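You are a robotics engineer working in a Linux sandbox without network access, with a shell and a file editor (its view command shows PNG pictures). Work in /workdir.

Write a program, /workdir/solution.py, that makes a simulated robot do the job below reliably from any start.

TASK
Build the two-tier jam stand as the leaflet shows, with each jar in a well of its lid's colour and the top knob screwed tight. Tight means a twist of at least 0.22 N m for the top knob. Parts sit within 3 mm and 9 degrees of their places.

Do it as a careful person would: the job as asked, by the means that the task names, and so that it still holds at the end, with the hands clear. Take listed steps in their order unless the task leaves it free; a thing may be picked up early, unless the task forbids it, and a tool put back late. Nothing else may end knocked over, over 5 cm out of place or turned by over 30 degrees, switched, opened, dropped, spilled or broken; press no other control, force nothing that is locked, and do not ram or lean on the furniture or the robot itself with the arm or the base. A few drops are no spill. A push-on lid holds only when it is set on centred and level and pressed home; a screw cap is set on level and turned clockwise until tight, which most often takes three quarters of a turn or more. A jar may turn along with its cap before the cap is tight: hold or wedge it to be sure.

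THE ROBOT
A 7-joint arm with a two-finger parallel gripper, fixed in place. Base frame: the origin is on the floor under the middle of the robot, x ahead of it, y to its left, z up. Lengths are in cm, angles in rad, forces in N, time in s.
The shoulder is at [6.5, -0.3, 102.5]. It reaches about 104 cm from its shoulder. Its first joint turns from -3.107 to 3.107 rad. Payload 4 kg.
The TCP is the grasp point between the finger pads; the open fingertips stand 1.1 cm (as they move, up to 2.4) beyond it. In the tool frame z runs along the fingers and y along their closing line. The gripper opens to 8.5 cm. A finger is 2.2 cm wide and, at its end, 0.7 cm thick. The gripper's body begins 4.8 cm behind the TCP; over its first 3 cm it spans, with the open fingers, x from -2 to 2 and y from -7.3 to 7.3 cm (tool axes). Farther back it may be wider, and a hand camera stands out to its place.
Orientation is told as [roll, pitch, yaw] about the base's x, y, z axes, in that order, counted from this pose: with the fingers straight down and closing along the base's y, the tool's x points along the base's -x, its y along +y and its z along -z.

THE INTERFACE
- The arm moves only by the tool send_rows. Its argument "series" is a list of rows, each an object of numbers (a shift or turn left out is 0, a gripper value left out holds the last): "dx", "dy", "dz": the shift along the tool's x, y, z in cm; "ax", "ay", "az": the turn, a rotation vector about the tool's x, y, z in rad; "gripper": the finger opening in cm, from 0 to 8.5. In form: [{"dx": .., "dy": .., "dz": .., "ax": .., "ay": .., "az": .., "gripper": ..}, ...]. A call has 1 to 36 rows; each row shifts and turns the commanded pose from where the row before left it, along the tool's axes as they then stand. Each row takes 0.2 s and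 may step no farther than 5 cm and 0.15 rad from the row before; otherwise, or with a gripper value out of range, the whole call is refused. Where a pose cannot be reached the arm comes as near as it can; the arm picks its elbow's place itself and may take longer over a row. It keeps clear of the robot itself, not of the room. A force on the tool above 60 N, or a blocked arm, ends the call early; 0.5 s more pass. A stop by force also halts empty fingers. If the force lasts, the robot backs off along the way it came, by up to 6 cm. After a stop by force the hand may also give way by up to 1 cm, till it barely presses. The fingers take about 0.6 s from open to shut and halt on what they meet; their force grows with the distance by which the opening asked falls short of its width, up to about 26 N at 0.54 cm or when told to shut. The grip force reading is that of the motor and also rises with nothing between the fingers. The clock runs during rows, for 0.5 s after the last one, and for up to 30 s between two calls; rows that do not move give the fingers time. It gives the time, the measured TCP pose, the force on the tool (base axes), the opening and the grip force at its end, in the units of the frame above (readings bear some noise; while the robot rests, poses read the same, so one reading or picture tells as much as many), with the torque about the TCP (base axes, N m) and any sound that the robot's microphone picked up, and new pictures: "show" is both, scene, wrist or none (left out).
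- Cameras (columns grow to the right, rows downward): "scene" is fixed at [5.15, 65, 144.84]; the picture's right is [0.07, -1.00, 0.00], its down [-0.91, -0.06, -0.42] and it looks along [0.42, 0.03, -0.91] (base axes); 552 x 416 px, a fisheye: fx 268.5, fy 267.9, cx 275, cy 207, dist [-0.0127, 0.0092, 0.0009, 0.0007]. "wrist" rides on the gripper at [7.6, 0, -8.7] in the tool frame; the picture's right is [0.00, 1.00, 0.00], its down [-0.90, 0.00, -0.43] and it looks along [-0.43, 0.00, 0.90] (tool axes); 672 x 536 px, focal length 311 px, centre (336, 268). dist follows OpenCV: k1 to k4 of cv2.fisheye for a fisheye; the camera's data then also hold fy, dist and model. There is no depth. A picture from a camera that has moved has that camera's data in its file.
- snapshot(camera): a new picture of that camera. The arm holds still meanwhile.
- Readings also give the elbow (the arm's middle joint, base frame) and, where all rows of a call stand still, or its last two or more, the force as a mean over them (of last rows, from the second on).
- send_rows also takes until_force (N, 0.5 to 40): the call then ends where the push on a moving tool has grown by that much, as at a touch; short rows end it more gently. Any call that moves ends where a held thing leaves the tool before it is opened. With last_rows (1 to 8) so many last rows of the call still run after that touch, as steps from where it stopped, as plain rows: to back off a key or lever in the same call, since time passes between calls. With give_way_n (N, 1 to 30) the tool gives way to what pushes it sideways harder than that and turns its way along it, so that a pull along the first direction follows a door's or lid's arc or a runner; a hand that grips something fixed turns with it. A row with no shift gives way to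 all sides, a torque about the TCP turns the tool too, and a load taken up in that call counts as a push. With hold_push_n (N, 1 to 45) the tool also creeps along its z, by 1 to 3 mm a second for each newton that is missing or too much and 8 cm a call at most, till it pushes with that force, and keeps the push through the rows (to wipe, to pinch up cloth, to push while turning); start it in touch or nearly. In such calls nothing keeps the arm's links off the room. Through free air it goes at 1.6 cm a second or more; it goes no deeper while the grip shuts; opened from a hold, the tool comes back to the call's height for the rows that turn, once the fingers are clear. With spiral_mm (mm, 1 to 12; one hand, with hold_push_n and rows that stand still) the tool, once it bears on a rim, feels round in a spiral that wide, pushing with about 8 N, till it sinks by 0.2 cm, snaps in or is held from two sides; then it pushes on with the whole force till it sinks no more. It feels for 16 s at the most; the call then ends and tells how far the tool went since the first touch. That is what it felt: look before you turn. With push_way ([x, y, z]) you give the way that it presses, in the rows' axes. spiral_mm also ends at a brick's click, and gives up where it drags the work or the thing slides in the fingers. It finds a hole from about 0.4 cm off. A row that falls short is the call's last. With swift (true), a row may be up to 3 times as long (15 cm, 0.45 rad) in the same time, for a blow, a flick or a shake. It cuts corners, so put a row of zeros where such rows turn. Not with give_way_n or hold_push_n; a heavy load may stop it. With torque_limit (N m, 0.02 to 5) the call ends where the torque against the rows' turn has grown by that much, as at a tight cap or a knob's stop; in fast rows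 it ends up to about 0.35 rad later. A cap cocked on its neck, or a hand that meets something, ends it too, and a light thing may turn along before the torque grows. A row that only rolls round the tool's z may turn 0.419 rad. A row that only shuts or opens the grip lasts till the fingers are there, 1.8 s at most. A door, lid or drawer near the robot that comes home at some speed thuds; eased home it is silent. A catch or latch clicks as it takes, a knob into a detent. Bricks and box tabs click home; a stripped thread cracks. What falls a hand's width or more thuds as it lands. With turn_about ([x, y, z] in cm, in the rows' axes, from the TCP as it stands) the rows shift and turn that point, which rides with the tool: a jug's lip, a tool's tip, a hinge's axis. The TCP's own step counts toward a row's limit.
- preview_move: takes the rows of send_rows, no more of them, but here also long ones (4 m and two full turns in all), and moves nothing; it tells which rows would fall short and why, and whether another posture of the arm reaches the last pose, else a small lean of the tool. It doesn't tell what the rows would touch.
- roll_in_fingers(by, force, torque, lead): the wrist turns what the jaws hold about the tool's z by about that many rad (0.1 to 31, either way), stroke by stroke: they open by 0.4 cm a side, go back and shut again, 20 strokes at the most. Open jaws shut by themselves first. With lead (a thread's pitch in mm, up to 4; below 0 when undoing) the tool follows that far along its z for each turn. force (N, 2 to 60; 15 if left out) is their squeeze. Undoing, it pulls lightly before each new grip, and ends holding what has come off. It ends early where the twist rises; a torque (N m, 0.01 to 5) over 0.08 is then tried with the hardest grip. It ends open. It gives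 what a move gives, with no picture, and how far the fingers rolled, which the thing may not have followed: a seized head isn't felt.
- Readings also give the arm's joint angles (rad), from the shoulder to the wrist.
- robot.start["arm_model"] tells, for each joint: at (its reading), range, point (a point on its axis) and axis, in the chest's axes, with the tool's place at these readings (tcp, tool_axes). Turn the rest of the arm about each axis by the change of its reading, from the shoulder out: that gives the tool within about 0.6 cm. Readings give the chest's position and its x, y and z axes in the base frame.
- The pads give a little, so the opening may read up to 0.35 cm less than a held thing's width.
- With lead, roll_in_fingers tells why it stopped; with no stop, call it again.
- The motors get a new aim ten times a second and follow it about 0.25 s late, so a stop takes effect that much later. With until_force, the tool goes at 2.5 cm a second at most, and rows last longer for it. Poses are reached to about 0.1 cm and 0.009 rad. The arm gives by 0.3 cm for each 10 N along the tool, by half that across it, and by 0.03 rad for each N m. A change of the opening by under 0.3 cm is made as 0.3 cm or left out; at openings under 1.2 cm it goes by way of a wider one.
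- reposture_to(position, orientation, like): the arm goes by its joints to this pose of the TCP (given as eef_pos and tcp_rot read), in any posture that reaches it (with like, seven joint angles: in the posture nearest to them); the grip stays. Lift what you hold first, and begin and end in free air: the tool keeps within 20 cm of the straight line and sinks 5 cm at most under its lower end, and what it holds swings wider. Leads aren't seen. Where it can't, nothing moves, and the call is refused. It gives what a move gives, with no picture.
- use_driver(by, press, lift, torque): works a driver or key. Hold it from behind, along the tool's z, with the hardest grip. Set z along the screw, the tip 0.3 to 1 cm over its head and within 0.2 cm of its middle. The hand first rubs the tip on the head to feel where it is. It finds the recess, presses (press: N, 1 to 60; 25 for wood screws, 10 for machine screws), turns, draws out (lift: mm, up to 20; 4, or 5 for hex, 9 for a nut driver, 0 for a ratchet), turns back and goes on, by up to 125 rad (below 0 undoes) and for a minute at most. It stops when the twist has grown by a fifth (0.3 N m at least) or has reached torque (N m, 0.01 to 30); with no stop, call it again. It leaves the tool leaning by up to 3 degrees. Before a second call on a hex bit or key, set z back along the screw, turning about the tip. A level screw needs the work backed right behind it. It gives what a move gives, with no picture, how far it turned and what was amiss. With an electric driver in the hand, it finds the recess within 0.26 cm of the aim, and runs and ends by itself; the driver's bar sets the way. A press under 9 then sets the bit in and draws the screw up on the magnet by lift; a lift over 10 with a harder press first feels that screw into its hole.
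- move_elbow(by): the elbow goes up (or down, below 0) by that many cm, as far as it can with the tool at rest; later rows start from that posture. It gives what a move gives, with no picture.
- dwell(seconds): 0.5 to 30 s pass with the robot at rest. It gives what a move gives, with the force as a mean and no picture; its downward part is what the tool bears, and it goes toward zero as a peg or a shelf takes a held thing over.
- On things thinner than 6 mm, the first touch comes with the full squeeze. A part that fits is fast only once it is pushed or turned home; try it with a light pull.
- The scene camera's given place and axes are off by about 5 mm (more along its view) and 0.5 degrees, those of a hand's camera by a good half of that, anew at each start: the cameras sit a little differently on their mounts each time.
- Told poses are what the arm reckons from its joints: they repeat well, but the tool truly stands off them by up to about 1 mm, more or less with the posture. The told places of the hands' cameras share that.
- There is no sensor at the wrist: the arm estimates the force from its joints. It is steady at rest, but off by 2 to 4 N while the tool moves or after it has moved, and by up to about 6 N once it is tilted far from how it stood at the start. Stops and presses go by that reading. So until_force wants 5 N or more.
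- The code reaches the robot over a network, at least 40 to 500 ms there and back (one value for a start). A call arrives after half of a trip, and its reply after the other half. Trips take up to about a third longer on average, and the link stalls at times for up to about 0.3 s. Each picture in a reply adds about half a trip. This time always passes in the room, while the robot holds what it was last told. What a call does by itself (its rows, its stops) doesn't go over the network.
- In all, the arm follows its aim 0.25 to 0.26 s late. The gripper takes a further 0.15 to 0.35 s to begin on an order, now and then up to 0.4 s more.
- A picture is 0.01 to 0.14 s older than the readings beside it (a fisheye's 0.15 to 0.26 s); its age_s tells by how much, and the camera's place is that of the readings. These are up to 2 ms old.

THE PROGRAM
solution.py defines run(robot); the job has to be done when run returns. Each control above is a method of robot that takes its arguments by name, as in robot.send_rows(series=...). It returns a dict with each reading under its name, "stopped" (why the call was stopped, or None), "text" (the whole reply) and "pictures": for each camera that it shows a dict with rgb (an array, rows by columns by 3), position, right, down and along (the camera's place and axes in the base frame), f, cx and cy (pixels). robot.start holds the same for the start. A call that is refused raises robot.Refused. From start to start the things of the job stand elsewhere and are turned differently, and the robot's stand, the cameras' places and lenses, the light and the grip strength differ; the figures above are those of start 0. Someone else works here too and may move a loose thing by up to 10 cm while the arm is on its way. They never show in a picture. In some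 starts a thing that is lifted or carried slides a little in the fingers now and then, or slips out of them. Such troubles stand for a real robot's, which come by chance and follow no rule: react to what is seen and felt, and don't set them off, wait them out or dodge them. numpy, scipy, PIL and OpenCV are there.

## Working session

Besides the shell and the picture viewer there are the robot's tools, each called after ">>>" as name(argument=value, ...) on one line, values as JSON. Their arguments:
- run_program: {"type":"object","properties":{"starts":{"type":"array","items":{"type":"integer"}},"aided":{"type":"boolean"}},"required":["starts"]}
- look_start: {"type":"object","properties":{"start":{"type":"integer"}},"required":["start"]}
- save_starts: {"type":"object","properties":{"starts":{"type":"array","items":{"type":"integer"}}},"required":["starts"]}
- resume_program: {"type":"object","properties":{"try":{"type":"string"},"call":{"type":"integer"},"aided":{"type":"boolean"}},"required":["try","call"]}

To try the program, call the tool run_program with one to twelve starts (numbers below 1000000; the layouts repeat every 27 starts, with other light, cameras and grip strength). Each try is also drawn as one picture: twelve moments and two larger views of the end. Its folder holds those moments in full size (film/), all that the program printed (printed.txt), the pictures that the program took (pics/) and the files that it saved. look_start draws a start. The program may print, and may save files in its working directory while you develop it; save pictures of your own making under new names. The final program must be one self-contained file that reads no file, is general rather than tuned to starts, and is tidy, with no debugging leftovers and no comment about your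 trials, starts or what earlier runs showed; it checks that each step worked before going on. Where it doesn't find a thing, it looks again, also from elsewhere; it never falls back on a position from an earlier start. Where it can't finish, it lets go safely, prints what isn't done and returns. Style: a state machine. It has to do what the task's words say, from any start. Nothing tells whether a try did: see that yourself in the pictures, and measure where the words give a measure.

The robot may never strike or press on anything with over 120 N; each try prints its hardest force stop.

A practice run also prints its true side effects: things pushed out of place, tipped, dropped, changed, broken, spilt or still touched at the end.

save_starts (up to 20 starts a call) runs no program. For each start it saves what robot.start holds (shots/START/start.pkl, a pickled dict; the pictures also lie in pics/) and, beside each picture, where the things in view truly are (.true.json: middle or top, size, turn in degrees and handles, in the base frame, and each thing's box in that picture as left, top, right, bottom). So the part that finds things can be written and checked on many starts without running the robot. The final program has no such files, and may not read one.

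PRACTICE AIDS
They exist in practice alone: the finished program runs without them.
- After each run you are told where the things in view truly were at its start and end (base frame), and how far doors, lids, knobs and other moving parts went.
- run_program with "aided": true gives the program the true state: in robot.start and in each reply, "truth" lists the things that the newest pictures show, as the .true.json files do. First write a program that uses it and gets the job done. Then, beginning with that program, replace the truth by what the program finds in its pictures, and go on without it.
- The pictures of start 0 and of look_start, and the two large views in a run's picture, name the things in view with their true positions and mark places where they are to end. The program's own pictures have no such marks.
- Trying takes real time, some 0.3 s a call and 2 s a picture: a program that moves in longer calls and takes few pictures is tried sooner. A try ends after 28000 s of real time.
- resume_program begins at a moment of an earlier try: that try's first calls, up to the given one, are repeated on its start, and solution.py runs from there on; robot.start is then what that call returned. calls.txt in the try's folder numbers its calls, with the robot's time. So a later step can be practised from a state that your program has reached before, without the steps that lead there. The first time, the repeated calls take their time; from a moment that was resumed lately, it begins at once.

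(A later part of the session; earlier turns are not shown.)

```bash
cd /workdir && cat src/g_task.py
```

```text
# ---------------------------------------------------------------- the state machine

State = Enum("State", "SURVEY SEARCH STUDY FIND_STAND CHOOSE APPROACH GRASP CARRY TURN_BACK ALIGN LOWER "
                      "RELEASE CHECK THREAD TIGHTEN INSPECT RECOVER GIVE_UP DONE")

# How often a state may come up while the stand does not grow; the others may 40 times.
PATIENCE = {State.SURVEY: 3, State.SEARCH: 6, State.STUDY: 8, State.FIND_STAND: 6,
            State.INSPECT: 5, State.RECOVER: 10}

WIDEST_AZIMUTH = 1.75
SURVEY_RINGS = ((50.0, 108.0, 0.6), (31.0, 108.0, 0.3))  # distance, height, tilt
NUDGES = np.array([(0, 0, 0), (0, 0, 0), (0, 0, 0.07), (0, 0, -0.07), (0.15, 0, 0), (-0.15, 0, 0), (0, 0.15, 0),
                   (0, -0.15, 0), (0, 0, 0.15), (0, 0, -0.15)])  # shifts and turns to try until a part goes in
TIGHT, TIGHT_ENOUGH = 0.4, 0.3  # the knob's twist in N m; the lesser one is for pads that slip at the greater
PITCH = 1.25  # of the knob's thread, in mm
SWEEP = 4.0  # the angle by which the wrist turns the knob at a time
WHOLE_THREAD = 50.0  # if the wrist turns farther than this in all, the pads are slipping


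class Builder:
    """Each state is a method that does one step, checks it and names the state that follows."""

    def __init__(self, robot):
        self.robot, self.arm, self.world = robot, Arm(robot), World()
        self.visits = Counter()
        self.views = []  # the pictures on which the camera is calibrated
        self.job = self.plan = None
        self.load = None  # the held part, in the tool frame
        self.source = None  # how it stood when it was taken
        self.heading = 0.0  # the hand's heading for setting it down
        self.misses = 0  # failed attempts to set it down
        self.retreats = 0  # how many goals were given up for it
        self.alarms = 0  # how often the stand seemed to be gone during this step
        self.twists = 0  # how often the seated knob has stood the full twist
        self.sought = Counter()  # what the last search did not find
        self.studied, self.inspected = False, True

    def work(self):
        state, built = State.SURVEY, 0
        while state is not State.DONE:
            if len(self.world.stand) > built and state is State.CHOOSE:
                self.visits, built = Counter(), len(self.world.stand)
            self.visits[state] += 1
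            if self.visits[state] > PATIENCE.get(state, 40):
                state = State.GIVE_UP
            try:
                state = getattr(self, state.name.lower())()
            except (Halted, self.robot.Refused, ArithmeticError, LookupError, ValueError, cv2.error) as trouble:
                print(f"{state.name}: {trouble}")
                state = State.DONE if state is State.GIVE_UP else State.RECOVER

    # ------------------------------------------------------------ moves and looks

    def route_to(self, pose):
        return Planner(self.world).route(self.arm.pose, pose, self.arm.width, self.load)

    def go(self, pose):
        """Goes to a pose by a free route."""
        route = self.route_to(pose)
        if route is None:
            raise Halted("there is no free route")
        self.arm.follow(route, 2.5 if self.load else 3.3)

    def rise(self):
        """Goes up until the hand is above everything."""
        start, end = self.arm.pose, perch(self.arm.pose)
        if start[2] < HIGH - 0.5 or slack(start) < 0:
            route = self.route_to(end)
            self.arm.follow([at_pose(start, end[2]), end] if route is None else route)

    def swing(self, pose, joints=None):
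        """Goes to a pose above everything, in this posture or the best one."""
        self.rise()
        self.arm.reposture(pose, Planner(self.world).best_posture(pose[None])[0] if joints is None else joints)

    def picture(self):
        view = View(self.arm.picture(), self.world.mount)
        if self.load:
            self.world.held.take_pose(self.load.out_of(view.tcp, view.tool))
        view.blockers = self.world.blockers()
        return view

    def look(self):
        view = self.picture()
        self.world.see(view)
        return view

    def peer(self, point, turn, distance, height, tilt):
        """Looks at a point from some distance before it, heading off the outward direction by turn."""
        arm, planner = self.arm, Planner(self.world)
        pose = planner.vantage(point, turn, distance, height, tilt)
        if pose is not None:
            route = planner.easy_route(arm.pose, pose, arm.width, arm.joints)
            if route is None:
                self.swing(perch(pose))
                self.go(pose)
            else:
                arm.follow(route)
        return self.look()

    def holding(self):
        return abs(self.arm.width - self.job.width) < 0.45

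    def stand_is_gone(self, view):
        """Whether a picture lacks the stand; a doubt that keeps coming to nothing is set aside."""
        if self.world.stand_is_there(view) is not False or self.alarms > 2:
            return False
        self.world.find_stand(view)
        self.alarms, self.studied = self.alarms + 1, False
        return True

    # ------------------------------------------------------------ finding things

    def survey(self):
        """Sweeps the table both ways from where the hand is, until no parts lie ahead."""
        world, arm = self.world, self.arm
        begin = float(np.clip(azimuth(arm.point), -1.3, 1.3))
        arm.follow([at_pose(arm.pose, 111.0)])
        for direction in (1, -1):
            for step, angle in enumerate(direction * np.arange(direction * begin, WIDEST_AZIMUTH, 0.27)):
                self.swing(ring_pose(angle, *SURVEY_RINGS[(step + (direction < 0)) % 2]))
                self.views.append(self.picture())
                world.mount.learn_cast(self.views)
                world.add(detect(self.views[-1], SIZE))
                ahead = [t for t in world.loose() if t.score > 0.5 and direction * (azimuth(t.origin) - angle) > -0.1]
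                if step and not ahead and self.visits[State.SURVEY] == 1:
                    break
        if len(world.loose()) < 8:
            return State.SURVEY
        world.calibrate(self.views)
        world.map_table(self.views)
        return State.CHOOSE

    def search(self):
        """Looks for missing parts, first below the hand and then all over the table, each time from new sides."""
        world, count = self.world, self.visits[State.SEARCH]
        spot, spots = at_height(self.arm.point, TABLE), world.lookouts(count)
        height = 88.0 if count > 1 and world.stand else 100.0
        while True:
            known, missing = world.loose(), world.missing(SURE)
            view = self.peer(spot, 0.5 * (-1) ** (count + len(spots)), 6, height, 0.6)
            if world.stand and self.stand_is_gone(view):
                return State.FIND_STAND
            if world.stand:
                world.see_on_parts(view, missing | world.missing(SURE))
            for thing in [thing for thing in world.loose() if thing not in known]:
                views = [self.peer(thing.middle, turn, 14, thing.level + 13, 0.75) for turn in (-0.9, 0.9)]
                world.examine(thing.middle, views)
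            if not spots or not world.missing(SURE):
                break
            spot = spots.pop(int(np.argmin(apart(spots, spot))))
        self.sought = world.missing()
        return State.CHOOSE

    def study(self):
        """Looks at the post from three sides, to learn its place and turn and to calibrate the camera."""
        world = self.world
        foot, views = world.stand[0], []
        for turn, height, tilt in ((-0.7, 97.0, 0.93), (0.0, 102.0, 0.6), (0.7, 97.0, 0.93)):
            views.append(self.peer(foot.origin, turn, 8, height, tilt))
            if self.stand_is_gone(views[-1]):
                return State.FIND_STAND
        before = foot.copy()
        if self.views:
            world.calibrate(self.views + views, [(foot, views)])
        if not world.on_stand(LARGE):
            shift_to_match(views, foot, combinations(np.linspace(-1, 1, 15), np.linspace(-1, 1, 15), [0]))
        adjust([(foot, views)], reaches=(5, 3, 2, 1.5))
        if not world.on_stand(LARGE):
            turn_to_post(views[::2], foot)
            corner = wrap(foot.yaw + np.pi / 4 - azimuth(foot.origin), np.pi / 2)
            corner_on = self.peer(foot.origin, corner - np.copysign(np.pi / 2, corner), 6, 96.5, 0.93)
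            turn_to_post(views[::2] + [corner_on], foot)
        shift_along(world.stand[1:], before, foot)
        self.views, self.studied = [], True
        return State.CHOOSE

    def find_stand(self):
        """Looks for the stand from high up, after someone has moved it."""
        world, count = self.world, self.visits[State.FIND_STAND]
        self.rise()
        view = self.peer(world.stand[0].origin, 0.25 * (count // 2) * (-1) ** count, 14, 108.0, 0.6)
        return State.CHOOSE if world.stand_is_there(view) or world.find_stand(view) else State.FIND_STAND

    # ------------------------------------------------------------ one transfer

    def choose(self):
        """Decides what is to be done next."""
        world = self.world
        world.stand = world.stand or world.loose(FOOT)
        if not world.stand or world.missing() - self.sought:
            return State.SEARCH
        if not self.studied:
            return State.STUDY
        places, _ = open_places(world)
        if not places and self.twists < 2:
            return State.TIGHTEN
        if not self.inspected and (not places or places[0].kind not in JARS):
            return State.INSPECT
        if not places and not world.jars_are_seen():
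            return State.GIVE_UP
        if not places:
            self.rise()
            print("The stand is built, with each jar in its well and the knob tight.")
            return State.DONE
        self.job, self.plan = next_job(world)
        if self.job:
            return State.APPROACH
        for thing in world.loose():  # the parts that are due may not be where they seem to be
            if thing.kind in {place.kind for place in places}:
                world.forget(thing)
        return State.SEARCH

    def approach(self):
        """Goes to above the part, looking again on the way, since it may have been moved."""
        world, job, grip = self.world, self.job, self.plan.grip
        thing, planned = job.thing, job.thing.copy()
        self.swing(perch(grip), self.plan.joints)
        self.arm.grip(OPEN)
        for stage in range(4):
            view = self.look()
            if self.stand_is_gone(view):
                return State.FIND_STAND
            before = thing.copy()
            if thing.kind != FOOT and view.coverage(thing) > 0.4 and rate(view, thing, 0.9) < 0.3:
                thing.take_pose(before)
                thing.score = 0.0 if stage else thing.score
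            turns = job.headings(thing) - grip[3]
            moved = apart(thing.middle, planned.middle) > 1.5 or thing.axes[:, 2] @ planned.axes[:, 2] < 0.9
            if moved or min(abs(turns)) > 0.3 or thing not in world.loose() + world.stand:
                return State.CHOOSE
            target = job.grips([grip[3] + min(turns, key=abs)], grip[4:])[0]
            hover = job.above(target, job.hover)
            if stage and apart(hover, self.arm.pose) < 0.6:
                self.plan = Plan(target, self.plan.joints)
                return State.GRASP
            self.go(hover)
        return State.RECOVER

    def grasp(self):
        """Takes the part and raises it a little, if the fingers shut at its width."""
        world, arm, job, grip = self.world, self.arm, self.job, self.plan.grip
        thing, hover = job.thing, job.above(grip, job.hover)
        arm.grip(job.width + TAKING_PLAY)
        arm.follow([hover])
        if not arm.feel_down(grip, force=10):
            arm.grip(0)
        if not self.holding():
            world.failed.append(grip)
            arm.grip(job.width + TAKING_PLAY)
            arm.follow([hover])
            return State.CHOOSE
        self.source, self.misses, self.retreats = thing.copy(), 0, 0
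        self.load = between_pads(thing.into(*tool_pose(arm.reply)))
        world.take(thing)
        arm.follow([job.above(grip, job.lift)], 1.0)
        return State.CARRY

    def carry(self):
        """Takes the load to its goal, unless that has proved too hard."""
        arm = self.arm
        route = Planner(self.world).delivery(self.job, self.load, arm.pose, arm.joints)
        if route is None or self.misses > 3:
            return State.TURN_BACK
        self.heading = route[-1, 3]
        arm.follow(route, 2.5)
        return State.LOWER if self.job.kind == FOOT else State.ALIGN

    def turn_back(self):
        """Gives the load a new goal on the table; the foot is set down where it is."""
        world, job = self.world, self.job
        untried = islice(refuges(world, self.source), self.retreats, None)
        place = self.below() if job.kind == FOOT else next(untried, None)
        if place is None:
            return State.GIVE_UP
        world.failed.append(self.plan.grip)
        self.job, self.heading = Job(job.thing, place, endwise=job.endwise), self.arm.pose[3]
        self.misses, self.retreats, self.studied = 0, self.retreats + 1, False
        return State.LOWER if job.kind == FOOT else State.CARRY

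    def below(self):
        """The load as it would stand on the table right under the hand."""
        held = self.load.out_of(self.arm.point, self.arm.axes)
        return Thing(held.kind, at_height(held.origin, TABLE))

    def placing(self, nudge=(0, 0, 0)):
        """The hand's pose that brings the load to its goal, shifted and turned by a nudge."""
        job, heading = self.job, self.heading
        goal = job.goal()
        if job.on_post and job.kind in TIERS:
            held = self.load.out_of(np.zeros(3), attitude(heading, self.arm.pose[4]))
            heading += wrap(goal.yaw - held.yaw, np.pi / 2)
        elif job.base and not job.on_post:  # a tier tips under the jar that is set on it
            goal.origin[2] = job.base.origin[2] + PLATE - TIER_PLAY * apart(goal.origin, job.base.origin)
        goal.origin[:2] += nudge[:2]
        return placings(self.load, goal, np.array([heading + nudge[2]]))[0]

    def align(self):
        """Looks at the load and its goal in one picture, and brings the one above the other."""
        world, arm, job = self.world, self.arm, self.job
        for _ in range(3):
            view = self.picture()
            if not self.holding():
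                return State.RECOVER
            world.refit_load(view)
            self.load = world.held.into(view.tcp, view.tool)
            if job.base and self.stand_is_gone(view):
                return State.TURN_BACK
            if job.on_post:
                world.refit_post(view)
            elif job.base:
                world.refit_tier(view, job.base)
            above = raised(self.placing(), job.rise())
            far = span(arm.pose, above) > 0.6
            level = max(above[2], arm.pose[2])
            arm.follow([at_pose(arm.pose, level), at_pose(above, level), above], 1.5)
            if not far or job.on_post or not job.base:
                break
        return State.LOWER

    def lower(self):
        """Feels the load down to its goal; with a tier or after a miss, it also tries small shifts and turns."""
        job, arm = self.job, self.arm
        nudges = list(NUDGES[:None if self.misses or job.kind in TIERS else 2])
        while nudges:
            nudge, start = nudges.pop(0), arm.pose[2]
            place = self.placing(nudge)
            tip, shoulder = place[2] + TABLE - job.goal().origin[2] + np.array([SIZE[FOOT][1], POST_TOP])
            arm.follow([at_pose(place, start)], 1.0)
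            arm.feel_down(raised(place, 0.03), (tip, shoulder) * job.on_post)
            if not self.holding():
                return State.RECOVER
            if arm.pose[2] - place[2] < job.leeway():
                return State.THREAD if job.kind == KNOB and job.on_post else State.RELEASE
            if job.on_post and arm.pose[2] + 1.5 < min(shoulder, start):  # wider nudges would drag the foot along
                nudges = list(nudge + 0.3 * NUDGES)
            arm.follow([raised(arm.pose, 0.6)], 1.0)
        return self.missed()

    def missed(self):
        """Takes the load back up for another attempt."""
        arm = self.arm
        self.misses += 2 if self.job.kind in TIERS else 1
        arm.follow([at_pose(arm.pose, max(arm.pose[2], self.placing()[2] + self.job.rise()))], 1.5)
        return State.CARRY

    def settle(self):
        """Counts the load as standing at its goal."""
        world, job = self.world, self.job
        thing, goal = job.thing, job.goal()
        if thing.radius > 5:
            goal.axes = spin(2, self.load.out_of(*tool_pose(self.arm.reply)).yaw)
        thing.take_pose(goal)
        self.load, self.alarms = None, 0
        if thing.kind == FOOT:
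            world.held, world.stand, self.studied = None, [thing] + world.stand, False
            shift_along(world.stand[1:], self.source, thing)
        else:
            world.put(thing, job.base is not None)
        self.inspected &= not (job.base and thing.kind in JARS + (KNOB,))

    def release(self):
        arm, job = self.arm, self.job
        self.settle()
        arm.grip(job.width + LEAVING_PLAY)
        arm.follow([raised(arm.pose, job.retreat())], 2.0)
        return State.CHECK

    def check(self):
        """Makes sure that the part is on the stand, if need be by looking from other sides."""
        world, thing = self.world, self.job.thing
        view = self.look()
        if not self.job.base or world.confirms(view, thing):
            return State.CHOOSE
        for turn in (-1.2, 1.2):
            if world.confirms(self.peer(thing.origin, turn, 12, thing.origin[2] + 12, 0.93), thing):
                return State.CHOOSE
        world.forget(thing)
        return State.CHOOSE

    # ------------------------------------------------------------ finishing and mishaps

    def thread(self):
        """Turns the knob onto its thread, and lets go only if it then stands a light pull."""
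        arm = self.arm
        knob = self.load.out_of(arm.point, arm.axes)
        arm.send(raised(placings(self.load, knob, arm.pose[3] - np.linspace(0, 0.9, 9)), -0.1), torque_limit=TIGHT)
        down = arm.pose
        arm.send(raised(down, np.linspace(0.1, 0.8, 8)), until_force=7)
        if self.holding() and arm.pose[2] > down[2] + 0.45:
            return self.missed()
        self.settle()
        return State.TIGHTEN

    def twist(self, angle):
        """Turns the knob, and tells whether it stopped at the full twist."""
        torque = TIGHT if self.visits[State.TIGHTEN] * SWEEP < WHOLE_THREAD else TIGHT_ENOUGH
        reply = self.robot.roll_in_fingers(by=angle, lead=PITCH * np.sign(angle), torque=torque, force=25)
        self.arm.read(reply, True)
        return "twist" in (reply["stopped"] or "")

    def tighten(self):
        """Screws the knob down by one sweep; it is tight once it sits on the washer and stands the twist."""
        world, arm = self.world, self.arm
        knob = world.on_stand(KNOB)
        self.job = Job(knob, knob, world.stand[0])
        pose = self.job.grips([azimuth(knob.origin) + SWEEP / 2], [0.0])[0]
        arm.grip(self.job.width + TAKING_PLAY + 0.2)
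        if np.linalg.norm(arm.point - pose[:3]) > 1.0:
            self.swing(perch(pose))
            if self.stand_is_gone(self.picture()):
                return State.FIND_STAND
            self.go(raised(pose, 2.5))
            if world.refit_knob(self.picture(), knob) < 0.3:
                return State.CHECK
        arm.follow([pose])
        resists = self.twist(SWEEP)
        seen = world.refit_knob(self.picture(), knob) > 0.3
        seated = seen and knob.origin[2] < seat(KNOB) + 0.5
        self.twists = self.twists + 1 if resists and seated else 0
        if not seen:
            arm.follow([raised(arm.pose, 3.5)], 2.0)
        elif resists and not seated:
            self.twist(-1.0)
        return State.CHOOSE

    def inspect(self):
        """Looks at the stand from three sides, to see that every jar is down in its well."""
        world = self.world
        foot, views = world.stand[0], []
        top = max(thing.origin[2] + thing.height for thing in world.stand[1:])
        for turn, distance, height, tilt in ((-1.3, 15, 5, 0.93), (0.0, 9, 12, 0.6), (1.3, 15, 5, 0.93)):
            views.append(self.peer(foot.origin, turn, distance, top + height, tilt))
            if self.stand_is_gone(views[-1]):
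                return State.FIND_STAND
        world.check_jars(views)
        self.inspected = True
        return State.CHOOSE

    def recover(self):
        """Goes on after a move that went wrong, with the load or without it."""
        world, arm, job = self.world, self.arm, self.job
        if world.area is None:
            return State.SURVEY
        if not self.load:
            world.failed += [self.plan.grip] if self.plan else []
            self.rise()
            return State.CHOOSE
        arm.grip(0)
        if self.holding():
            self.misses += 2
            world.failed.append(self.placing())
            arm.follow([raised(arm.pose, 0.0 if job.kind == FOOT else 1.5)], 1.0)
            return State.CARRY
        print(f"The {job.kind} has slipped out of the fingers.")
        if job.kind == FOOT:
            self.job = Job(job.thing, self.below())
        if apart(self.below().origin, self.job.goal().origin) < 0.6:
            return State.RELEASE
        self.load = world.held = None
        self.sought = Counter()
        self.rise()
        arm.grip(OPEN)
        return State.SEARCH

    def give_up(self):
        """Tells what is not done, sets a load down and takes the hand clear."""
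        world, arm = self.world, self.arm
        left = [f"{count} x {kind}" for kind, count in (Counter(COUNT) - Counter(t.kind for t in world.stand)).items()]
        faults = {"not on the stand: " + ", ".join(left): left,
                  "the knob is not tight": self.twists < 2,
                  "not all jars were seen in their wells": not (self.inspected and world.jars_are_seen())}
        print("Not done:", "; ".join(fault for fault, holds in faults.items() if holds))
        if self.load:
            for place in refuges(world, self.source) if self.job.kind != FOOT else ():
                job = Job(self.job.thing, place, endwise=self.job.endwise)
                route = Planner(world).delivery(job, self.load, arm.pose, arm.joints)
                if route is not None:
                    arm.follow(route, 2.5)
                    break
            arm.feel_down(at_pose(arm.pose, TABLE + 2))
            arm.grip(self.job.width + LEAVING_PLAY)
            self.load = world.held = None
        self.rise()
        return State.DONE


def run(robot):
    Builder(robot).work()
```

```bash
cd /workdir && cat src/d_world.py
```

```text
# ---------------------------------------------------------------- what is where

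SURE = 0.42  # a finding with a lower score may be a shadow
EDGE_SPREAD = 0.15  # blurred edges make a held part seem nearer by this much


class Leaflet:
    """The leaflet as an obstacle: a board that leans back from its foot line."""
    TOP, LEAN = 101.5, 0.38

    def __init__(self, a, b):
        self.middle = at_height((a + b) / 2, TABLE)
        self.along = unit(at_height(b - a, 0))
        self.half = max(apart(a, b) / 2, 42 - apart(a, b) / 2) + 1
        front = np.cross(UP, self.along)
        self.front = front * np.sign(front @ (SHOULDER - self.middle))

    def distance(self, points):
        offset = points - self.middle
        ahead = offset @ (self.front * np.cos(self.LEAN) + UP * np.sin(self.LEAN))
        return separation(ahead, abs(offset @ self.along) - self.half, points[..., 2] - self.TOP)


def find_leaflet(views):
    """Finds the leaflet's foot line: the near side of a wide patch that is white and printed."""
    cell, steps = 0.5, np.arange(-120, 120, 0.5)
    points = combinations(SHOULDER[0] + steps, steps, [TABLE]).reshape(len(steps), -1, 3)
    votes, seen = np.zeros((2,) + points.shape[:2], np.float32)
    for view in views:
        uv = view.project(points)
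        colour, clear = sample(view.colour, uv), sample(view.clear, uv)
        votes += clear * ramp(colour.min(2), 1.18, 1.28)
        seen += clear
    white = (votes > 0.45 * np.maximum(seen, 1)) & (radius(points) > 50)
    white = cv2.morphologyEx(white.astype(np.uint8), cv2.MORPH_CLOSE, np.ones((3, 3), np.uint8))
    count, labels, stats, _ = cv2.connectedComponentsWithStats(white)
    if count < 2 or stats[1:, cv2.CC_STAT_AREA].max() * cell ** 2 < 100:
        return None
    patch = points[labels == 1 + np.argmax(stats[1:, cv2.CC_STAT_AREA])][:, :2].astype(np.float32)
    hull = cv2.approxPolyDP(cv2.convexHull(patch), 1.0, True)[:, 0]
    near = [(a, b) for a, b in zip(hull, np.roll(hull, 1, 0)) if radius((a + b) / 2) < radius(patch.mean(0))
            and abs(wrap(bearing(a, b) - azimuth((a + b) / 2), np.pi)) > 0.9]
    return Leaflet(*max(near, key=lambda ends: apart(*ends))) if near else None


def rate(view, thing, reach):
    """Fits a thing near its place in a picture and gives the evidence (0 to 1) that it is there."""
    return locate(view, thing, reach) * (0.5 + 0.5 * likeness(view, thing))


class World:
    """The loose parts, the stand as far as it is built, the held part, and the leaflet."""

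    def __init__(self):
        self.mount = Mount()
        self.guesses = []
        self.stand = []
        self.held = None
        self.leaflet = None
        self.area = None
        self.handled = Counter()  # how often each part was taken up
        self.failed = []  # poses of the hand that did not work

    def blockers(self):
        return self.stand + ([self.held] if self.held else [])

    def wanted(self):
        """How many parts of each kind are still loose."""
        return Counter(COUNT) - Counter(thing.kind for thing in self.blockers())

    def loose(self, kind=None):
        """The loose parts, as far as they are known."""
        left, found = self.wanted(), []
        for thing in best_apart([t for t in self.guesses if left[t.kind] and t.score > 0.3]):
            left[thing.kind] -= 1
            if left[thing.kind] >= 0 and kind in (None, thing.kind):
                found.append(thing)
        return found

    def missing(self, score=0.0):
        """How many loose parts of each kind are not found, or not with this score."""
        return self.wanted() - Counter(thing.kind for thing in self.loose() if thing.score > score)

    def obstacles(self):
        loose = self.loose()
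        return self.stand + loose + [t for t in self.guesses if t.score > 0.5 and t not in loose]

    def riders(self, tier):
        """The jars that stand on a tier."""
        return [thing for thing in self.stand if thing.kind in {jar for _, jar in wells(tier.kind)}]

    def on_stand(self, kind):
        return next((thing for thing in self.stand if thing.kind == kind), None)

    def forget(self, thing):
        self.guesses = [t for t in self.guesses if apart(t.middle, thing.middle) > thing.radius]
        self.stand = [t for t in self.stand if t is not thing]

    def take(self, thing):
        self.forget(thing)
        self.held = thing
        self.handled[thing] += 1

    def put(self, thing, on_stand):
        self.held = None
        (self.stand if on_stand else self.guesses).append(thing)

    def margin(self, points):
        """How far points lie inside the area in which the parts were laid out."""
        return np.array([cv2.pointPolygonTest(self.area, (float(p[0]), float(p[1])), True) for p in points])

    def inland(self, points):
        """How far points lie behind the near side of that area, where the table ends."""
        return np.max([self.margin(points - back * way(azimuth(points))) for back in (0, 10, 20)], 0)

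    def lookouts(self, count):
        """Spots all over the area of the parts, others for each count."""
        steps = np.arange(-100, 100, 20.0) + 7.5 * count % 20
        spots = combinations(steps, steps, [TABLE])
        return list(spots[(self.margin(spots) > -8) & (radius(spots) > 25)])

    def add(self, found):
        """Takes in those findings that are new and lie where a part can be."""
        for thing in sorted(found, key=lambda t: -t.score):
            behind = self.leaflet and self.leaflet.distance(thing.origin) < 0
            astray = self.area is not None and self.margin([thing.origin])[0] < -30
            if not behind and not astray and not any(thing.matches(known) for known in self.guesses + self.stand):
                self.guesses.append(thing)

    def sightings(self, views, reach):
        """Rates each guess by all of these pictures, and pairs it with those that show it."""
        pairs = []
        for thing in self.guesses:
            probes = {view: thing.copy() for view in views if view.coverage(thing) > 0.6}
            scores = {view: rate(view, probe, reach) for view, probe in probes.items()}
            seen = [view for view, score in scores.items() if score > 0.35]
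            if scores:
                thing.score = (sum(scores.values()) + max(scores.values())) / (len(scores) + 1.3)
            if seen:
                thing.origin = np.median([probes[view].origin for view in seen], 0)
                thing.poise = sum(right_way_up(view, probes[view]) for view in seen if thing.kind in JARS)
                pairs.append((thing, seen))
        return pairs

    def calibrate(self, views, more=()):
        """Fits the camera's mount and the places of the parts to these pictures and any more sightings."""
        for reach, reaches in ((1.3, (7, 5, 4, 3, 2)), (0.4, (3, 2, 1.5, 1.5))):
            pairs, sure = self.sightings(views, reach), self.loose()
            adjust([pair for pair in pairs if pair[0] in sure] + list(more), mount=self.mount, reaches=reaches)
            for view in views:
                view.update()
        self.guesses = [thing for thing in self.guesses if thing.score > 0.25]

    def map_table(self, views):
        self.leaflet = find_leaflet(views)
        guesses, self.guesses = self.guesses, []
        self.add(guesses)
        rims = np.vstack([thing.origin + thing.radius * circle(12) for thing in self.loose()])
        self.area = cv2.convexHull(rims[:, :2].astype(np.float32))

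    def see(self, view):
        """Brings the loose parts up to date with a picture; a doubtful or missing one may have fallen over."""
        wanted, loose, fallen = self.wanted(), self.loose(), []
        for thing in self.guesses:
            if view.coverage(thing) > 0.7:
                probe, near = thing.copy(), ramp(view.scale(thing.middle), 3, 14)
                score = rate(view, probe, 0.9)
                thing.score += (0.15 + 0.55 * near) * (score - thing.score)
                if score > 0.4 and (near > 0.6 or apart(probe.origin, thing.origin) > 0.4):
                    thing.take_pose(probe)
                    turn_to_label(view, thing)
                if score < 0.6 and thing in loose:
                    fallen += fallen_at(view, thing.kind, view.project(thing.middle), thing.level)
        self.guesses = [thing for thing in self.guesses if thing.score > 0.2 and thing.kind in wanted]
        found = detect(view, wanted) + detect(view, self.missing(SURE), fallen_at) + rated(view, fallen)
        for thing in found:
            thing.score *= 0.75
        self.add(found)

    def see_on_parts(self, view, missing):
        """Looks for missing parts where they may have fallen on others: on a wide one, or down the post."""
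        small = [kind for kind in missing if SIZE[kind][0] < 5]
        for base in [thing for thing in self.obstacles() if thing.radius > 5 and view.coverage(thing) > 0.3]:
            found = detect(view, small, standing_at, base) + detect(view, small, fallen_at, base)
            self.add(thing for thing in found if 2 * HUB < apart(thing.middle, base.origin) < base.radius
                     and thing.score > 0.4 and (thing.poise > 0.2 or thing.kind not in JARS))
        kind = next((kind for kind in STACK if not self.on_stand(kind)), None)
        if kind in self.missing():
            part = Thing(kind, at_height(self.stand[0].origin, seat(kind)))
            turn_to_paint(view, part)
            if view.coverage(part) > 0.5 and rate(view, part.copy(), 0.4) > 0.5:
                self.stand.append(part)

    def examine(self, place, views):
        """Fits the height and lean of a part that may have fallen on another, at about this place."""
        for thing in self.loose():
            if apart(thing.middle, place) < 2.5 and (thing.aloft or thing.kind in TIERS):
                adjust([(thing, views)], propped, reaches=(6, 4, 3, 2, 1.5))

    def landmark(self, view):
        """The wide part of the stand that a picture shows best."""
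        return max((thing for thing in self.stand if thing.radius > 5), key=view.coverage)

    def stand_is_there(self, view):
        """Whether a picture shows the stand in its place; None if too little of it is in view."""
        mark = self.landmark(view)
        if view.coverage(mark) < 0.25:
            return None
        steps = np.linspace(-0.5, 0.5, 13) * view.scale(mark.origin)
        if mark.kind in TIERS:
            self.refit_tier(view, mark)
        return bool(view.match(mark, combinations(steps, steps), 150).max() > 0.28)

    def find_stand(self, view):
        """Looks for the stand up to a hand's breadth from its place, and tells whether it was found."""
        mark, blockers = self.landmark(view), view.blockers
        view.blockers = [thing for thing in blockers if thing is self.held]
        found, steps = [], np.arange(-12, 12.1, 3)
        for offset in combinations(steps, steps, [0]):
            probe = Thing(mark.kind, mark.origin + offset)
            for reach in (1.8, 0.6):
                turn_to_paint(view, probe)
                match = view.slide(probe, reach)
            probe.score = locate(view, probe, 0.4) if match > 0.3 and view.coverage(probe) > 0.55 else 0.0
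            found.append(probe)
        view.blockers = blockers
        best = max(found, key=lambda thing: thing.score)
        if best.score > 0.35:
            carry_along(self.stand, mark.copy(), best)
        return best.score > 0.35

    def refit_load(self, view):
        """Fits the held part to a picture, and tells whether it has slid in the fingers."""
        held, before = self.held, self.held.copy()
        ray, shifts, starts = unit(held.middle - view.eye), combinations((-1, 0, 1), range(-50, 30)), []
        for depth in np.arange(-0.6, 2.8, 0.15):
            held.origin = before.origin + depth * ray
            scores = view.match(held, shifts, 130)
            sideways = shifts[scores.argmax()] @ view.axes[:2] / view.scale(held.middle)
            starts.append((scores.max(), held.origin + sideways))
        fits = []
        for _, origin in [(1, before.origin)] + sorted(starts, key=lambda start: -start[0])[:3]:
            held.origin, held.axes = origin, before.axes
            adjust([(held, [view])], in_fingers(view, bool(fits)), reaches=(6, 4, 3, 2, 1.5, 1.5))
            fits.append(Thing(held.kind, held.origin, held.axes, view.support(held)))
        firm, free = fits[0], max(fits[1:], key=lambda fit: fit.score)
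        slid = free.score > max(0.45, firm.score + 0.13) and np.linalg.norm(free.middle - firm.middle) > 0.2
        held.take_pose(free if slid else firm)
        held.origin += slid * EDGE_SPREAD * ray
        held.score = free.score
        return bool(slid)

    def refit_knob(self, view, knob):
        """Fits the height of the knob on its thread to a close picture and gives the support."""
        before, steps = knob.copy(), combinations(np.linspace(-0.5, 0.5, 15), np.linspace(-0.3, 1.2, 21))
        knob.origin = at_height(self.stand[0].origin, seat(KNOB))
        knob.score = shift_to_match([view], knob, steps @ [view.axes[0], UP])
        if knob.score < 0.3:
            knob.take_pose(before)
        return knob.score

    def confirms(self, view, part):
        """Whether a picture shows a part of the stand where it is meant to be."""
        steps = np.linspace(-0.4, 0.4, 13) * view.scale(part.middle)
        return bool(view.match(part, combinations(steps, steps), 150).max() > (0.4 if part.kind in JARS else 0.25))

    def check_jars(self, views):
        """Rates the jars on the stand; one of the top tier counts as loose again unless it is down in its well."""
        uncovered = self.riders(self.on_stand(SMALL) or self.on_stand(LARGE))
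        for jar in [thing for thing in self.stand if thing.kind in JARS]:
            seen = [view for view in views if view.coverage(jar) > 0.5]
            nominal = jar.copy()
            adjust([(jar, seen)], lambda _: np.diag([0.3, 0.3, 0.3, 0.04, 0.04, 0]), reaches=(6, 4, 3, 2, 1.5))
            jar.score = np.mean([view.support(jar) for view in seen] or [1.0])
            astray = apart(jar.middle, nominal.middle) > 0.6 or jar.middle[2] > nominal.middle[2] + 0.35
            if jar in uncovered and len(seen) > 1 and (astray or jar.score < 0.38):
                self.forget(jar)
                self.add([jar] if jar.score > 0.25 else [])
            else:
                jar.take_pose(nominal)

    def jars_are_seen(self):
        return all(thing.score > 0.25 for thing in self.stand if thing.kind in JARS)

    def refit_tier(self, view, tier):
        """Fits a tier, which has play on the post and tips toward its jars, to a picture."""
        before, riders = tier.copy(), self.riders(tier)
        burden = sum((jar.origin - tier.origin for jar in riders), np.zeros(3)) * [1, 1, 0]
        tipped = rot(TIER_PLAY * np.cross(UP, burden) / max(np.linalg.norm(burden), 12))
        tier.origin = at_height(self.stand[0].origin, seat(tier.kind))
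        fits = []
        for turn in np.linspace(-0.1, 0.1, 11):
            tier.axes = tipped @ spin(2, before.yaw + turn)
            fits.append((view.match(tier, combinations(*[(-2, 0, 2)] * 2)).max() - abs(turn) / 2, turn, tier.axes))
        tier.axes = max(fits)[2]
        adjust([(tier, [view])], on_post, reaches=(4, 3, 2, 1.5))
        carry_along(riders, before, tier)

    def refit_post(self, view):
        """Fits the place of the post to a close picture, which counts for more the better it shows it."""
        foot = self.stand[0]
        before = foot.copy()
        adjust([(foot, [view])], lambda _: np.diag([0.15, 0.15, 0, 0, 0, 0]), reaches=(5, 4, 3, 2, 1.5))
        foot.origin = before.origin + ramp(view.support(foot), 0.2, 0.65) * (foot.origin - before.origin)
        shift_along(self.stand[1:], before, foot)
```

View /workdir/runs/035_start39/film.png

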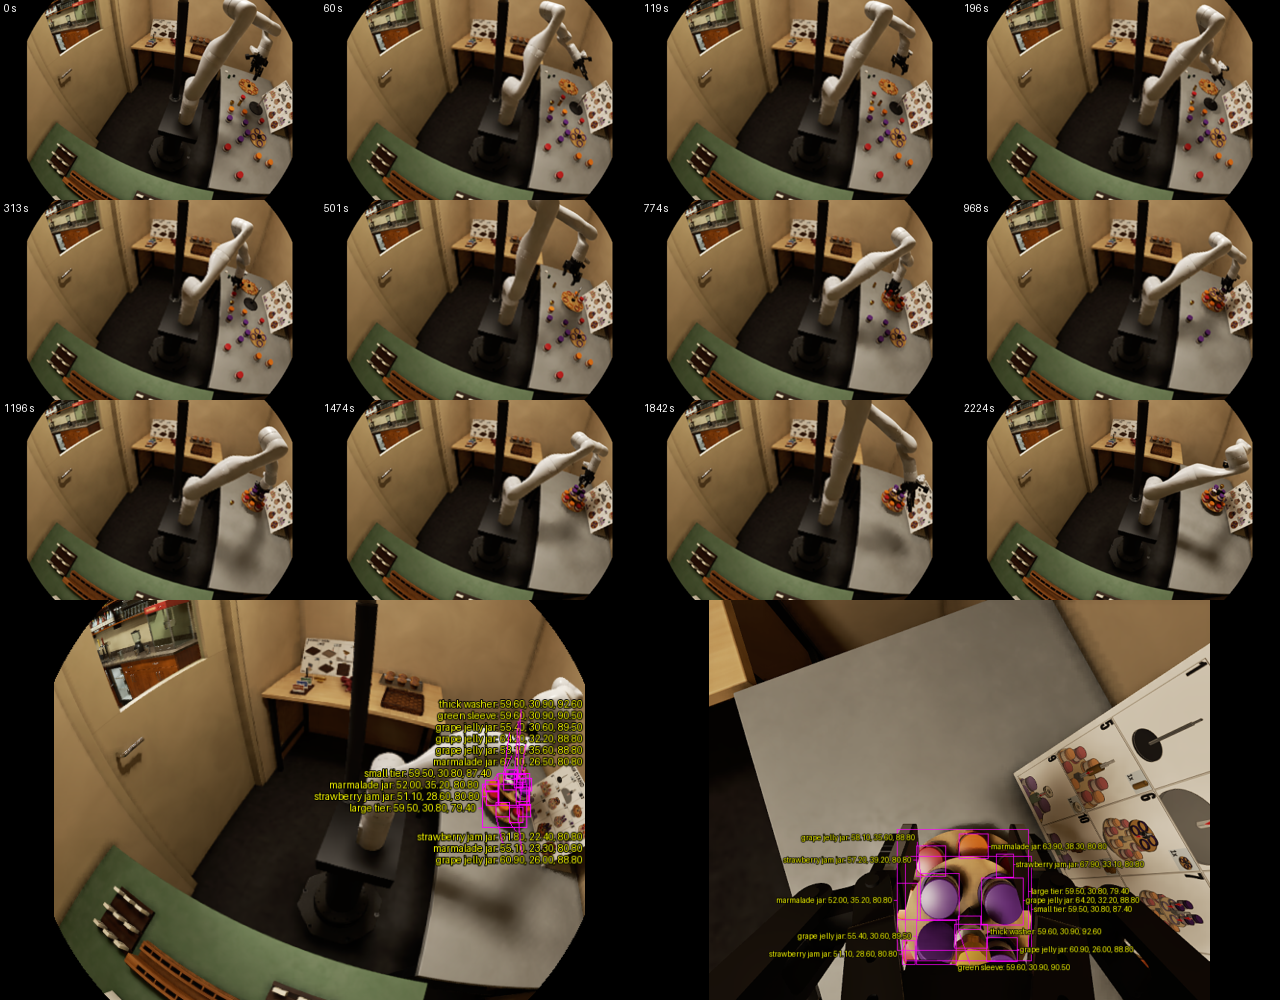

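```bash
cd /workdir && mkdir -p keep && for d in runs/035_start39 runs/035_start146; do cp -r $d keep/ ; done; ls keep | tail -30; df -h . | tail -1; tail -150 runs/035_start39/calls.txt | cut -c1-130
```

```text
031_start63
031_start64
031_start65
031_start74
031_start76
031_start77
031_start80
032_start31
032_start39
032_start63
032_start76
033_start39
033_start66
033_start76
033_start93
034_start110
034_start112
034_start115
034_start122
034_start123
034_start124
034_start125
034_start126
034_start127
034_start129
034_start132
034_start133
035_start146
035_start39
solution_v23.py
/dev/vda        252G   15G   67G  18% /
609 1709.9 s send_rows
610 1710.8 s send_rows
611 1712.8 s send_rows
612 1717.7 s reposture_to
613 1719.3 s send_rows
614 1720.3 s send_rows
615 1724.6 s send_rows
616 1725.6 s send_rows
617 1729.7 s send_rows
618 1730.7 s send_rows
619 1735.3 s send_rows
620 1736.3 s send_rows
621 1744.9 s send_rows
622 1746.0 s send_rows
623 1751.8 s send_rows
624 1752.8 s send_rows
625 1756.3 s send_rows
626 1762.7 s reposture_to
627 1765.5 s send_rows
628 1766.5 s send_rows
629 1770.4 s send_rows
630 1771.4 s send_rows
631 1774.9 s send_rows
632 1783.0 s reposture_to
633 1785.8 s send_rows
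634 1786.7 s send_rows
635 1790.2 s send_rows
636 1797.6 s reposture_to
637 1800.3 s send_rows
638 1801.4 s send_rows
639 1804.6 s send_rows
640 1812.0 s reposture_to
641 1814.7 s send_rows
642 1815.7 s send_rows
643 1819.0 s send_rows
644 1827.0 s reposture_to
645 1829.8 s send_rows
646 1830.8 s send_rows
647 1834.3 s send_rows
648 1842.1 s reposture_to
649 1844.9 s send_rows
650 1845.9 s send_rows
651 1849.2 s send_rows
652 1857.1 s reposture_to
653 1860.3 s send_rows
654 1861.2 s send_rows
655 1866.3 s send_rows
656 1867.3 s send_rows
657 1873.8 s send_rows
658 1874.8 s send_rows
659 1880.9 s send_rows
660 1881.9 s send_rows
661 1886.7 s send_rows
662 1887.6 s send_rows
663 1892.5 s send_rows
664 1893.5 s send_rows
665 1896.6 s send_rows
666 1904.8 s send_rows
667 1906.0 s send_rows
668 1910.0 s send_rows
669 1911.0 s send_rows
670 1916.2 s send_rows
671 1917.2 s send_rows
672 1921.9 s send_rows
673 1922.9 s send_rows
674 1925.2 s send_rows
675 1926.2 s send_rows
676 1929.6 s send_rows
677 1936.1 s reposture_to
678 1938.9 s send_rows
679 1939.8 s send_rows
680 1943.8 s send_rows
681 1944.8 s send_rows
682 1949.6 s send_rows
683 1950.5 s send_rows
684 1955.9 s send_rows
685 1964.3 s reposture_to
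686 1967.7 s send_rows
687 1968.6 s send_rows
688 1974.0 s send_rows
689 1975.0 s send_rows
690 1978.6 s send_rows
691 1987.1 s reposture_to
692 1990.3 s send_rows
693 1991.2 s send_rows
694 1994.4 s send_rows
695 2001.9 s reposture_to
696 2004.7 s send_rows
697 2005.7 s send_rows
698 2010.8 s send_rows
699 2011.7 s send_rows
700 2016.6 s send_rows
701 2017.6 s send_rows
702 2025.3 s send_rows
703 2026.3 s send_rows
704 2029.3 s send_rows
705 2039.8 s reposture_to
706 2042.5 s send_rows
707 2043.5 s send_rows
708 2046.0 s send_rows
709 2047.0 s send_rows
710 2051.6 s send_rows
711 2052.7 s send_rows
712 2056.5 s send_rows
713 2057.5 s send_rows
714 2061.8 s send_rows
715 2062.8 s send_rows
716 2065.9 s send_rows
717 2071.2 s reposture_to
718 2074.2 s send_rows
719 2075.1 s send_rows
720 2078.4 s send_rows
721 2086.3 s reposture_to
722 2101.5 s reposture_to
723 2106.9 s reposture_to
724 2109.7 s send_rows
725 2110.6 s send_rows
726 2114.1 s send_rows
727 2120.9 s reposture_to
728 2123.6 s send_rows
729 2124.6 s send_rows
730 2129.9 s send_rows
731 2130.9 s send_rows
732 2134.0 s send_rows
733 2141.4 s reposture_to
734 2144.6 s send_rows
735 2145.6 s send_rows
736 2148.7 s send_rows
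737 2156.1 s reposture_to
738 2158.9 s send_rows
739 2159.9 s send_rows
740 2163.2 s send_rows
741 2170.3 s reposture_to
742 2173.5 s send_rows
743 2174.5 s send_rows
744 2180.1 s send_rows
745 2181.0 s send_rows
746 2188.1 s send_rows
747 2189.2 s send_rows
748 2192.3 s send_rows
749 2200.1 s reposture_to
750 2202.8 s send_rows
751 2203.9 s send_rows
752 2208.4 s send_rows
753 2209.4 s send_rows
754 2213.7 s send_rows
755 2214.7 s send_rows
756 2220.0 s send_rows
757 2221.1 s send_rows
758 2224.3 s send_rows
```

```bash
cd /workdir && ls dev; ls runs/035_start39/pics | grep -v json | tr '\n' ' ' | cut -c1-3500; echo; grep -n roll runs/035_start39/calls.txt | head -30; cat runs/035_start39/pics/$(ls runs/035_start39/pics | grep json | sed -n 100p)
```

```text
base.py
col.py
data.py
drop.py
ed.py
ends.py
ev.sh
exp.py
exp_fall.py
fallen.py
handgrid.py
hook.py
known.py
lib.py
low.py
mk_held.py
mk_study.py
mont.py
mont2.py
mont3.py
mont4.py
rim.pkl
rim.py
snap.py
t_dbg.py
t_det.py
t_fall.py
t_fall2.py
t_fall3.py
t_fit.py
t_free.py
t_held.py
t_ik.py
t_insp.py
t_map.py
t_onp.py
t_onp2.py
t_over.py
t_plan.py
t_prop.py
t_rim.py
t_rim2.py
t_rim3.py
t_rim4.py
t_shape.py
t_sim.py
t_slide.py
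t_srch.py
t_st.py
t_sup.py
t_time.py
t_tw.py
t_up.py
t_world.py
t_yaw.py
worlds.pkl
000_scene.png 000_wrist.png 004_wrist.png 006_wrist.png 009_wrist.png 012_wrist.png 014_wrist.png 017_wrist.png 020_wrist.png 022_wrist.png 025_wrist.png 028_wrist.png 032_wrist.png 035_wrist.png 038_wrist.png 044_wrist.png 050_wrist.png 053_wrist.png 058_wrist.png 061_wrist.png 070_wrist.png 077_wrist.png 082_wrist.png 084_wrist.png 098_wrist.png 100_wrist.png 103_wrist.png 105_wrist.png 108_wrist.png 113_wrist.png 115_wrist.png 125_wrist.png 132_wrist.png 137_wrist.png 139_wrist.png 147_wrist.png 153_wrist.png 158_wrist.png 160_wrist.png 169_wrist.png 176_wrist.png 181_wrist.png 183_wrist.png 192_wrist.png 194_wrist.png 200_wrist.png 205_wrist.png 207_wrist.png 216_wrist.png 218_wrist.png 224_wrist.png 229_wrist.png 231_wrist.png 240_wrist.png 242_wrist.png 247_wrist.png 251_wrist.png 253_wrist.png 262_wrist.png 264_wrist.png 271_wrist.png 275_wrist.png 277_wrist.png 286_wrist.png 288_wrist.png 294_wrist.png 298_wrist.png 300_wrist.png 309_wrist.png 311_wrist.png 317_wrist.png 322_wrist.png 324_wrist.png 332_wrist.png 334_wrist.png 339_wrist.png 343_wrist.png 345_wrist.png 354_wrist.png 356_wrist.png 362_wrist.png 366_wrist.png 368_wrist.png 371_wrist.png 375_wrist.png 377_wrist.png 385_wrist.png 392_wrist.png 396_wrist.png 398_wrist.png 406_wrist.png 416_wrist.png 420_wrist.png 422_wrist.png 430_wrist.png 433_wrist.png 438_wrist.png 442_wrist.png 444_wrist.png 452_wrist.png 455_wrist.png 460_wrist.png 464_wrist.png 466_wrist.png 473_wrist.png 475_wrist.png 480_wrist.png 485_wrist.png 487_wrist.png 495_wrist.png 497_wrist.png 503_wrist.png 508_wrist.png 510_wrist.png 512_wrist.png 516_wrist.png 518_wrist.png 526_wrist.png 533_wrist.png 537_wrist.png 539_wrist.png 547_wrist.png 552_wrist.png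 556_wrist.png 559_wrist.png 567_wrist.png 577_wrist.png 583_wrist.png 588_wrist.png 593_wrist.png 599_wrist.png 604_wrist.png 609_wrist.png 615_wrist.png 620_wrist.png 625_wrist.png 631_wrist.png 635_wrist.png 639_wrist.png 641_wrist.png 643_wrist.png 647_wrist.png 649_wrist.png 651_wrist.png 653_wrist.png 656_wrist.png 658_wrist.png 660_wrist.png 662_wrist.png 666_wrist.png 670_wrist.png 672_wrist.png 676_wrist.png 678_wrist.png 680_wrist.png 682_wrist.png 685_wrist.png 687_wrist.png 691_wrist.png 693_wrist.png 697_wrist.png 701_wrist.png 705_wrist.png 709_wrist.png 714_wrist.png 718_wrist.png 720_wrist.png 722_wrist.png 724_wrist.png 726_wrist.png 728_wrist.png 734_wrist.png 736_wrist.png 738_wrist.png 740_wrist.png 744_wrist.png 747_wrist.png 749_wrist.png 753_wrist.png 755_wrist.png 759_wrist.png 763_wrist.png 765_wrist.png 767_wrist.png 769_wrist.png 774_wrist.png 776_wrist.png 778_wrist.png 780_wrist.png 782_wrist.png 786_wrist.png 792_wrist.png 796_wrist.png 798_wrist.png 802_wrist.png 807_wrist.png 811_wrist.png 813_wrist.png 815_wrist.png 819_wrist.png 821_wrist.png 823_wrist.png 825_wrist.png 

519:519 1314.5 s roll_in_fingers
524:524 1339.1 s roll_in_fingers
529:529 1364.0 s roll_in_fingers
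534:534 1389.0 s roll_in_fingers
539:539 1413.6 s roll_in_fingers
544:544 1438.3 s roll_in_fingers
549:549 1463.3 s roll_in_fingers
554:554 1488.1 s roll_in_fingers
559:559 1512.8 s roll_in_fingers
564:564 1537.3 s roll_in_fingers
569:569 1564.2 s roll_in_fingers
573:573 1580.7 s roll_in_fingers
{"position": [59.46, 43.0, 102.37], "right": [0.9826, -0.1857, 0.0032], "down": [-0.1687, -0.8857, 0.4324], "along": [-0.0774, -0.4255, -0.9016], "f": 310.9, "cx": 336.0, "cy": 268.0, "age_s": 0.087}
```

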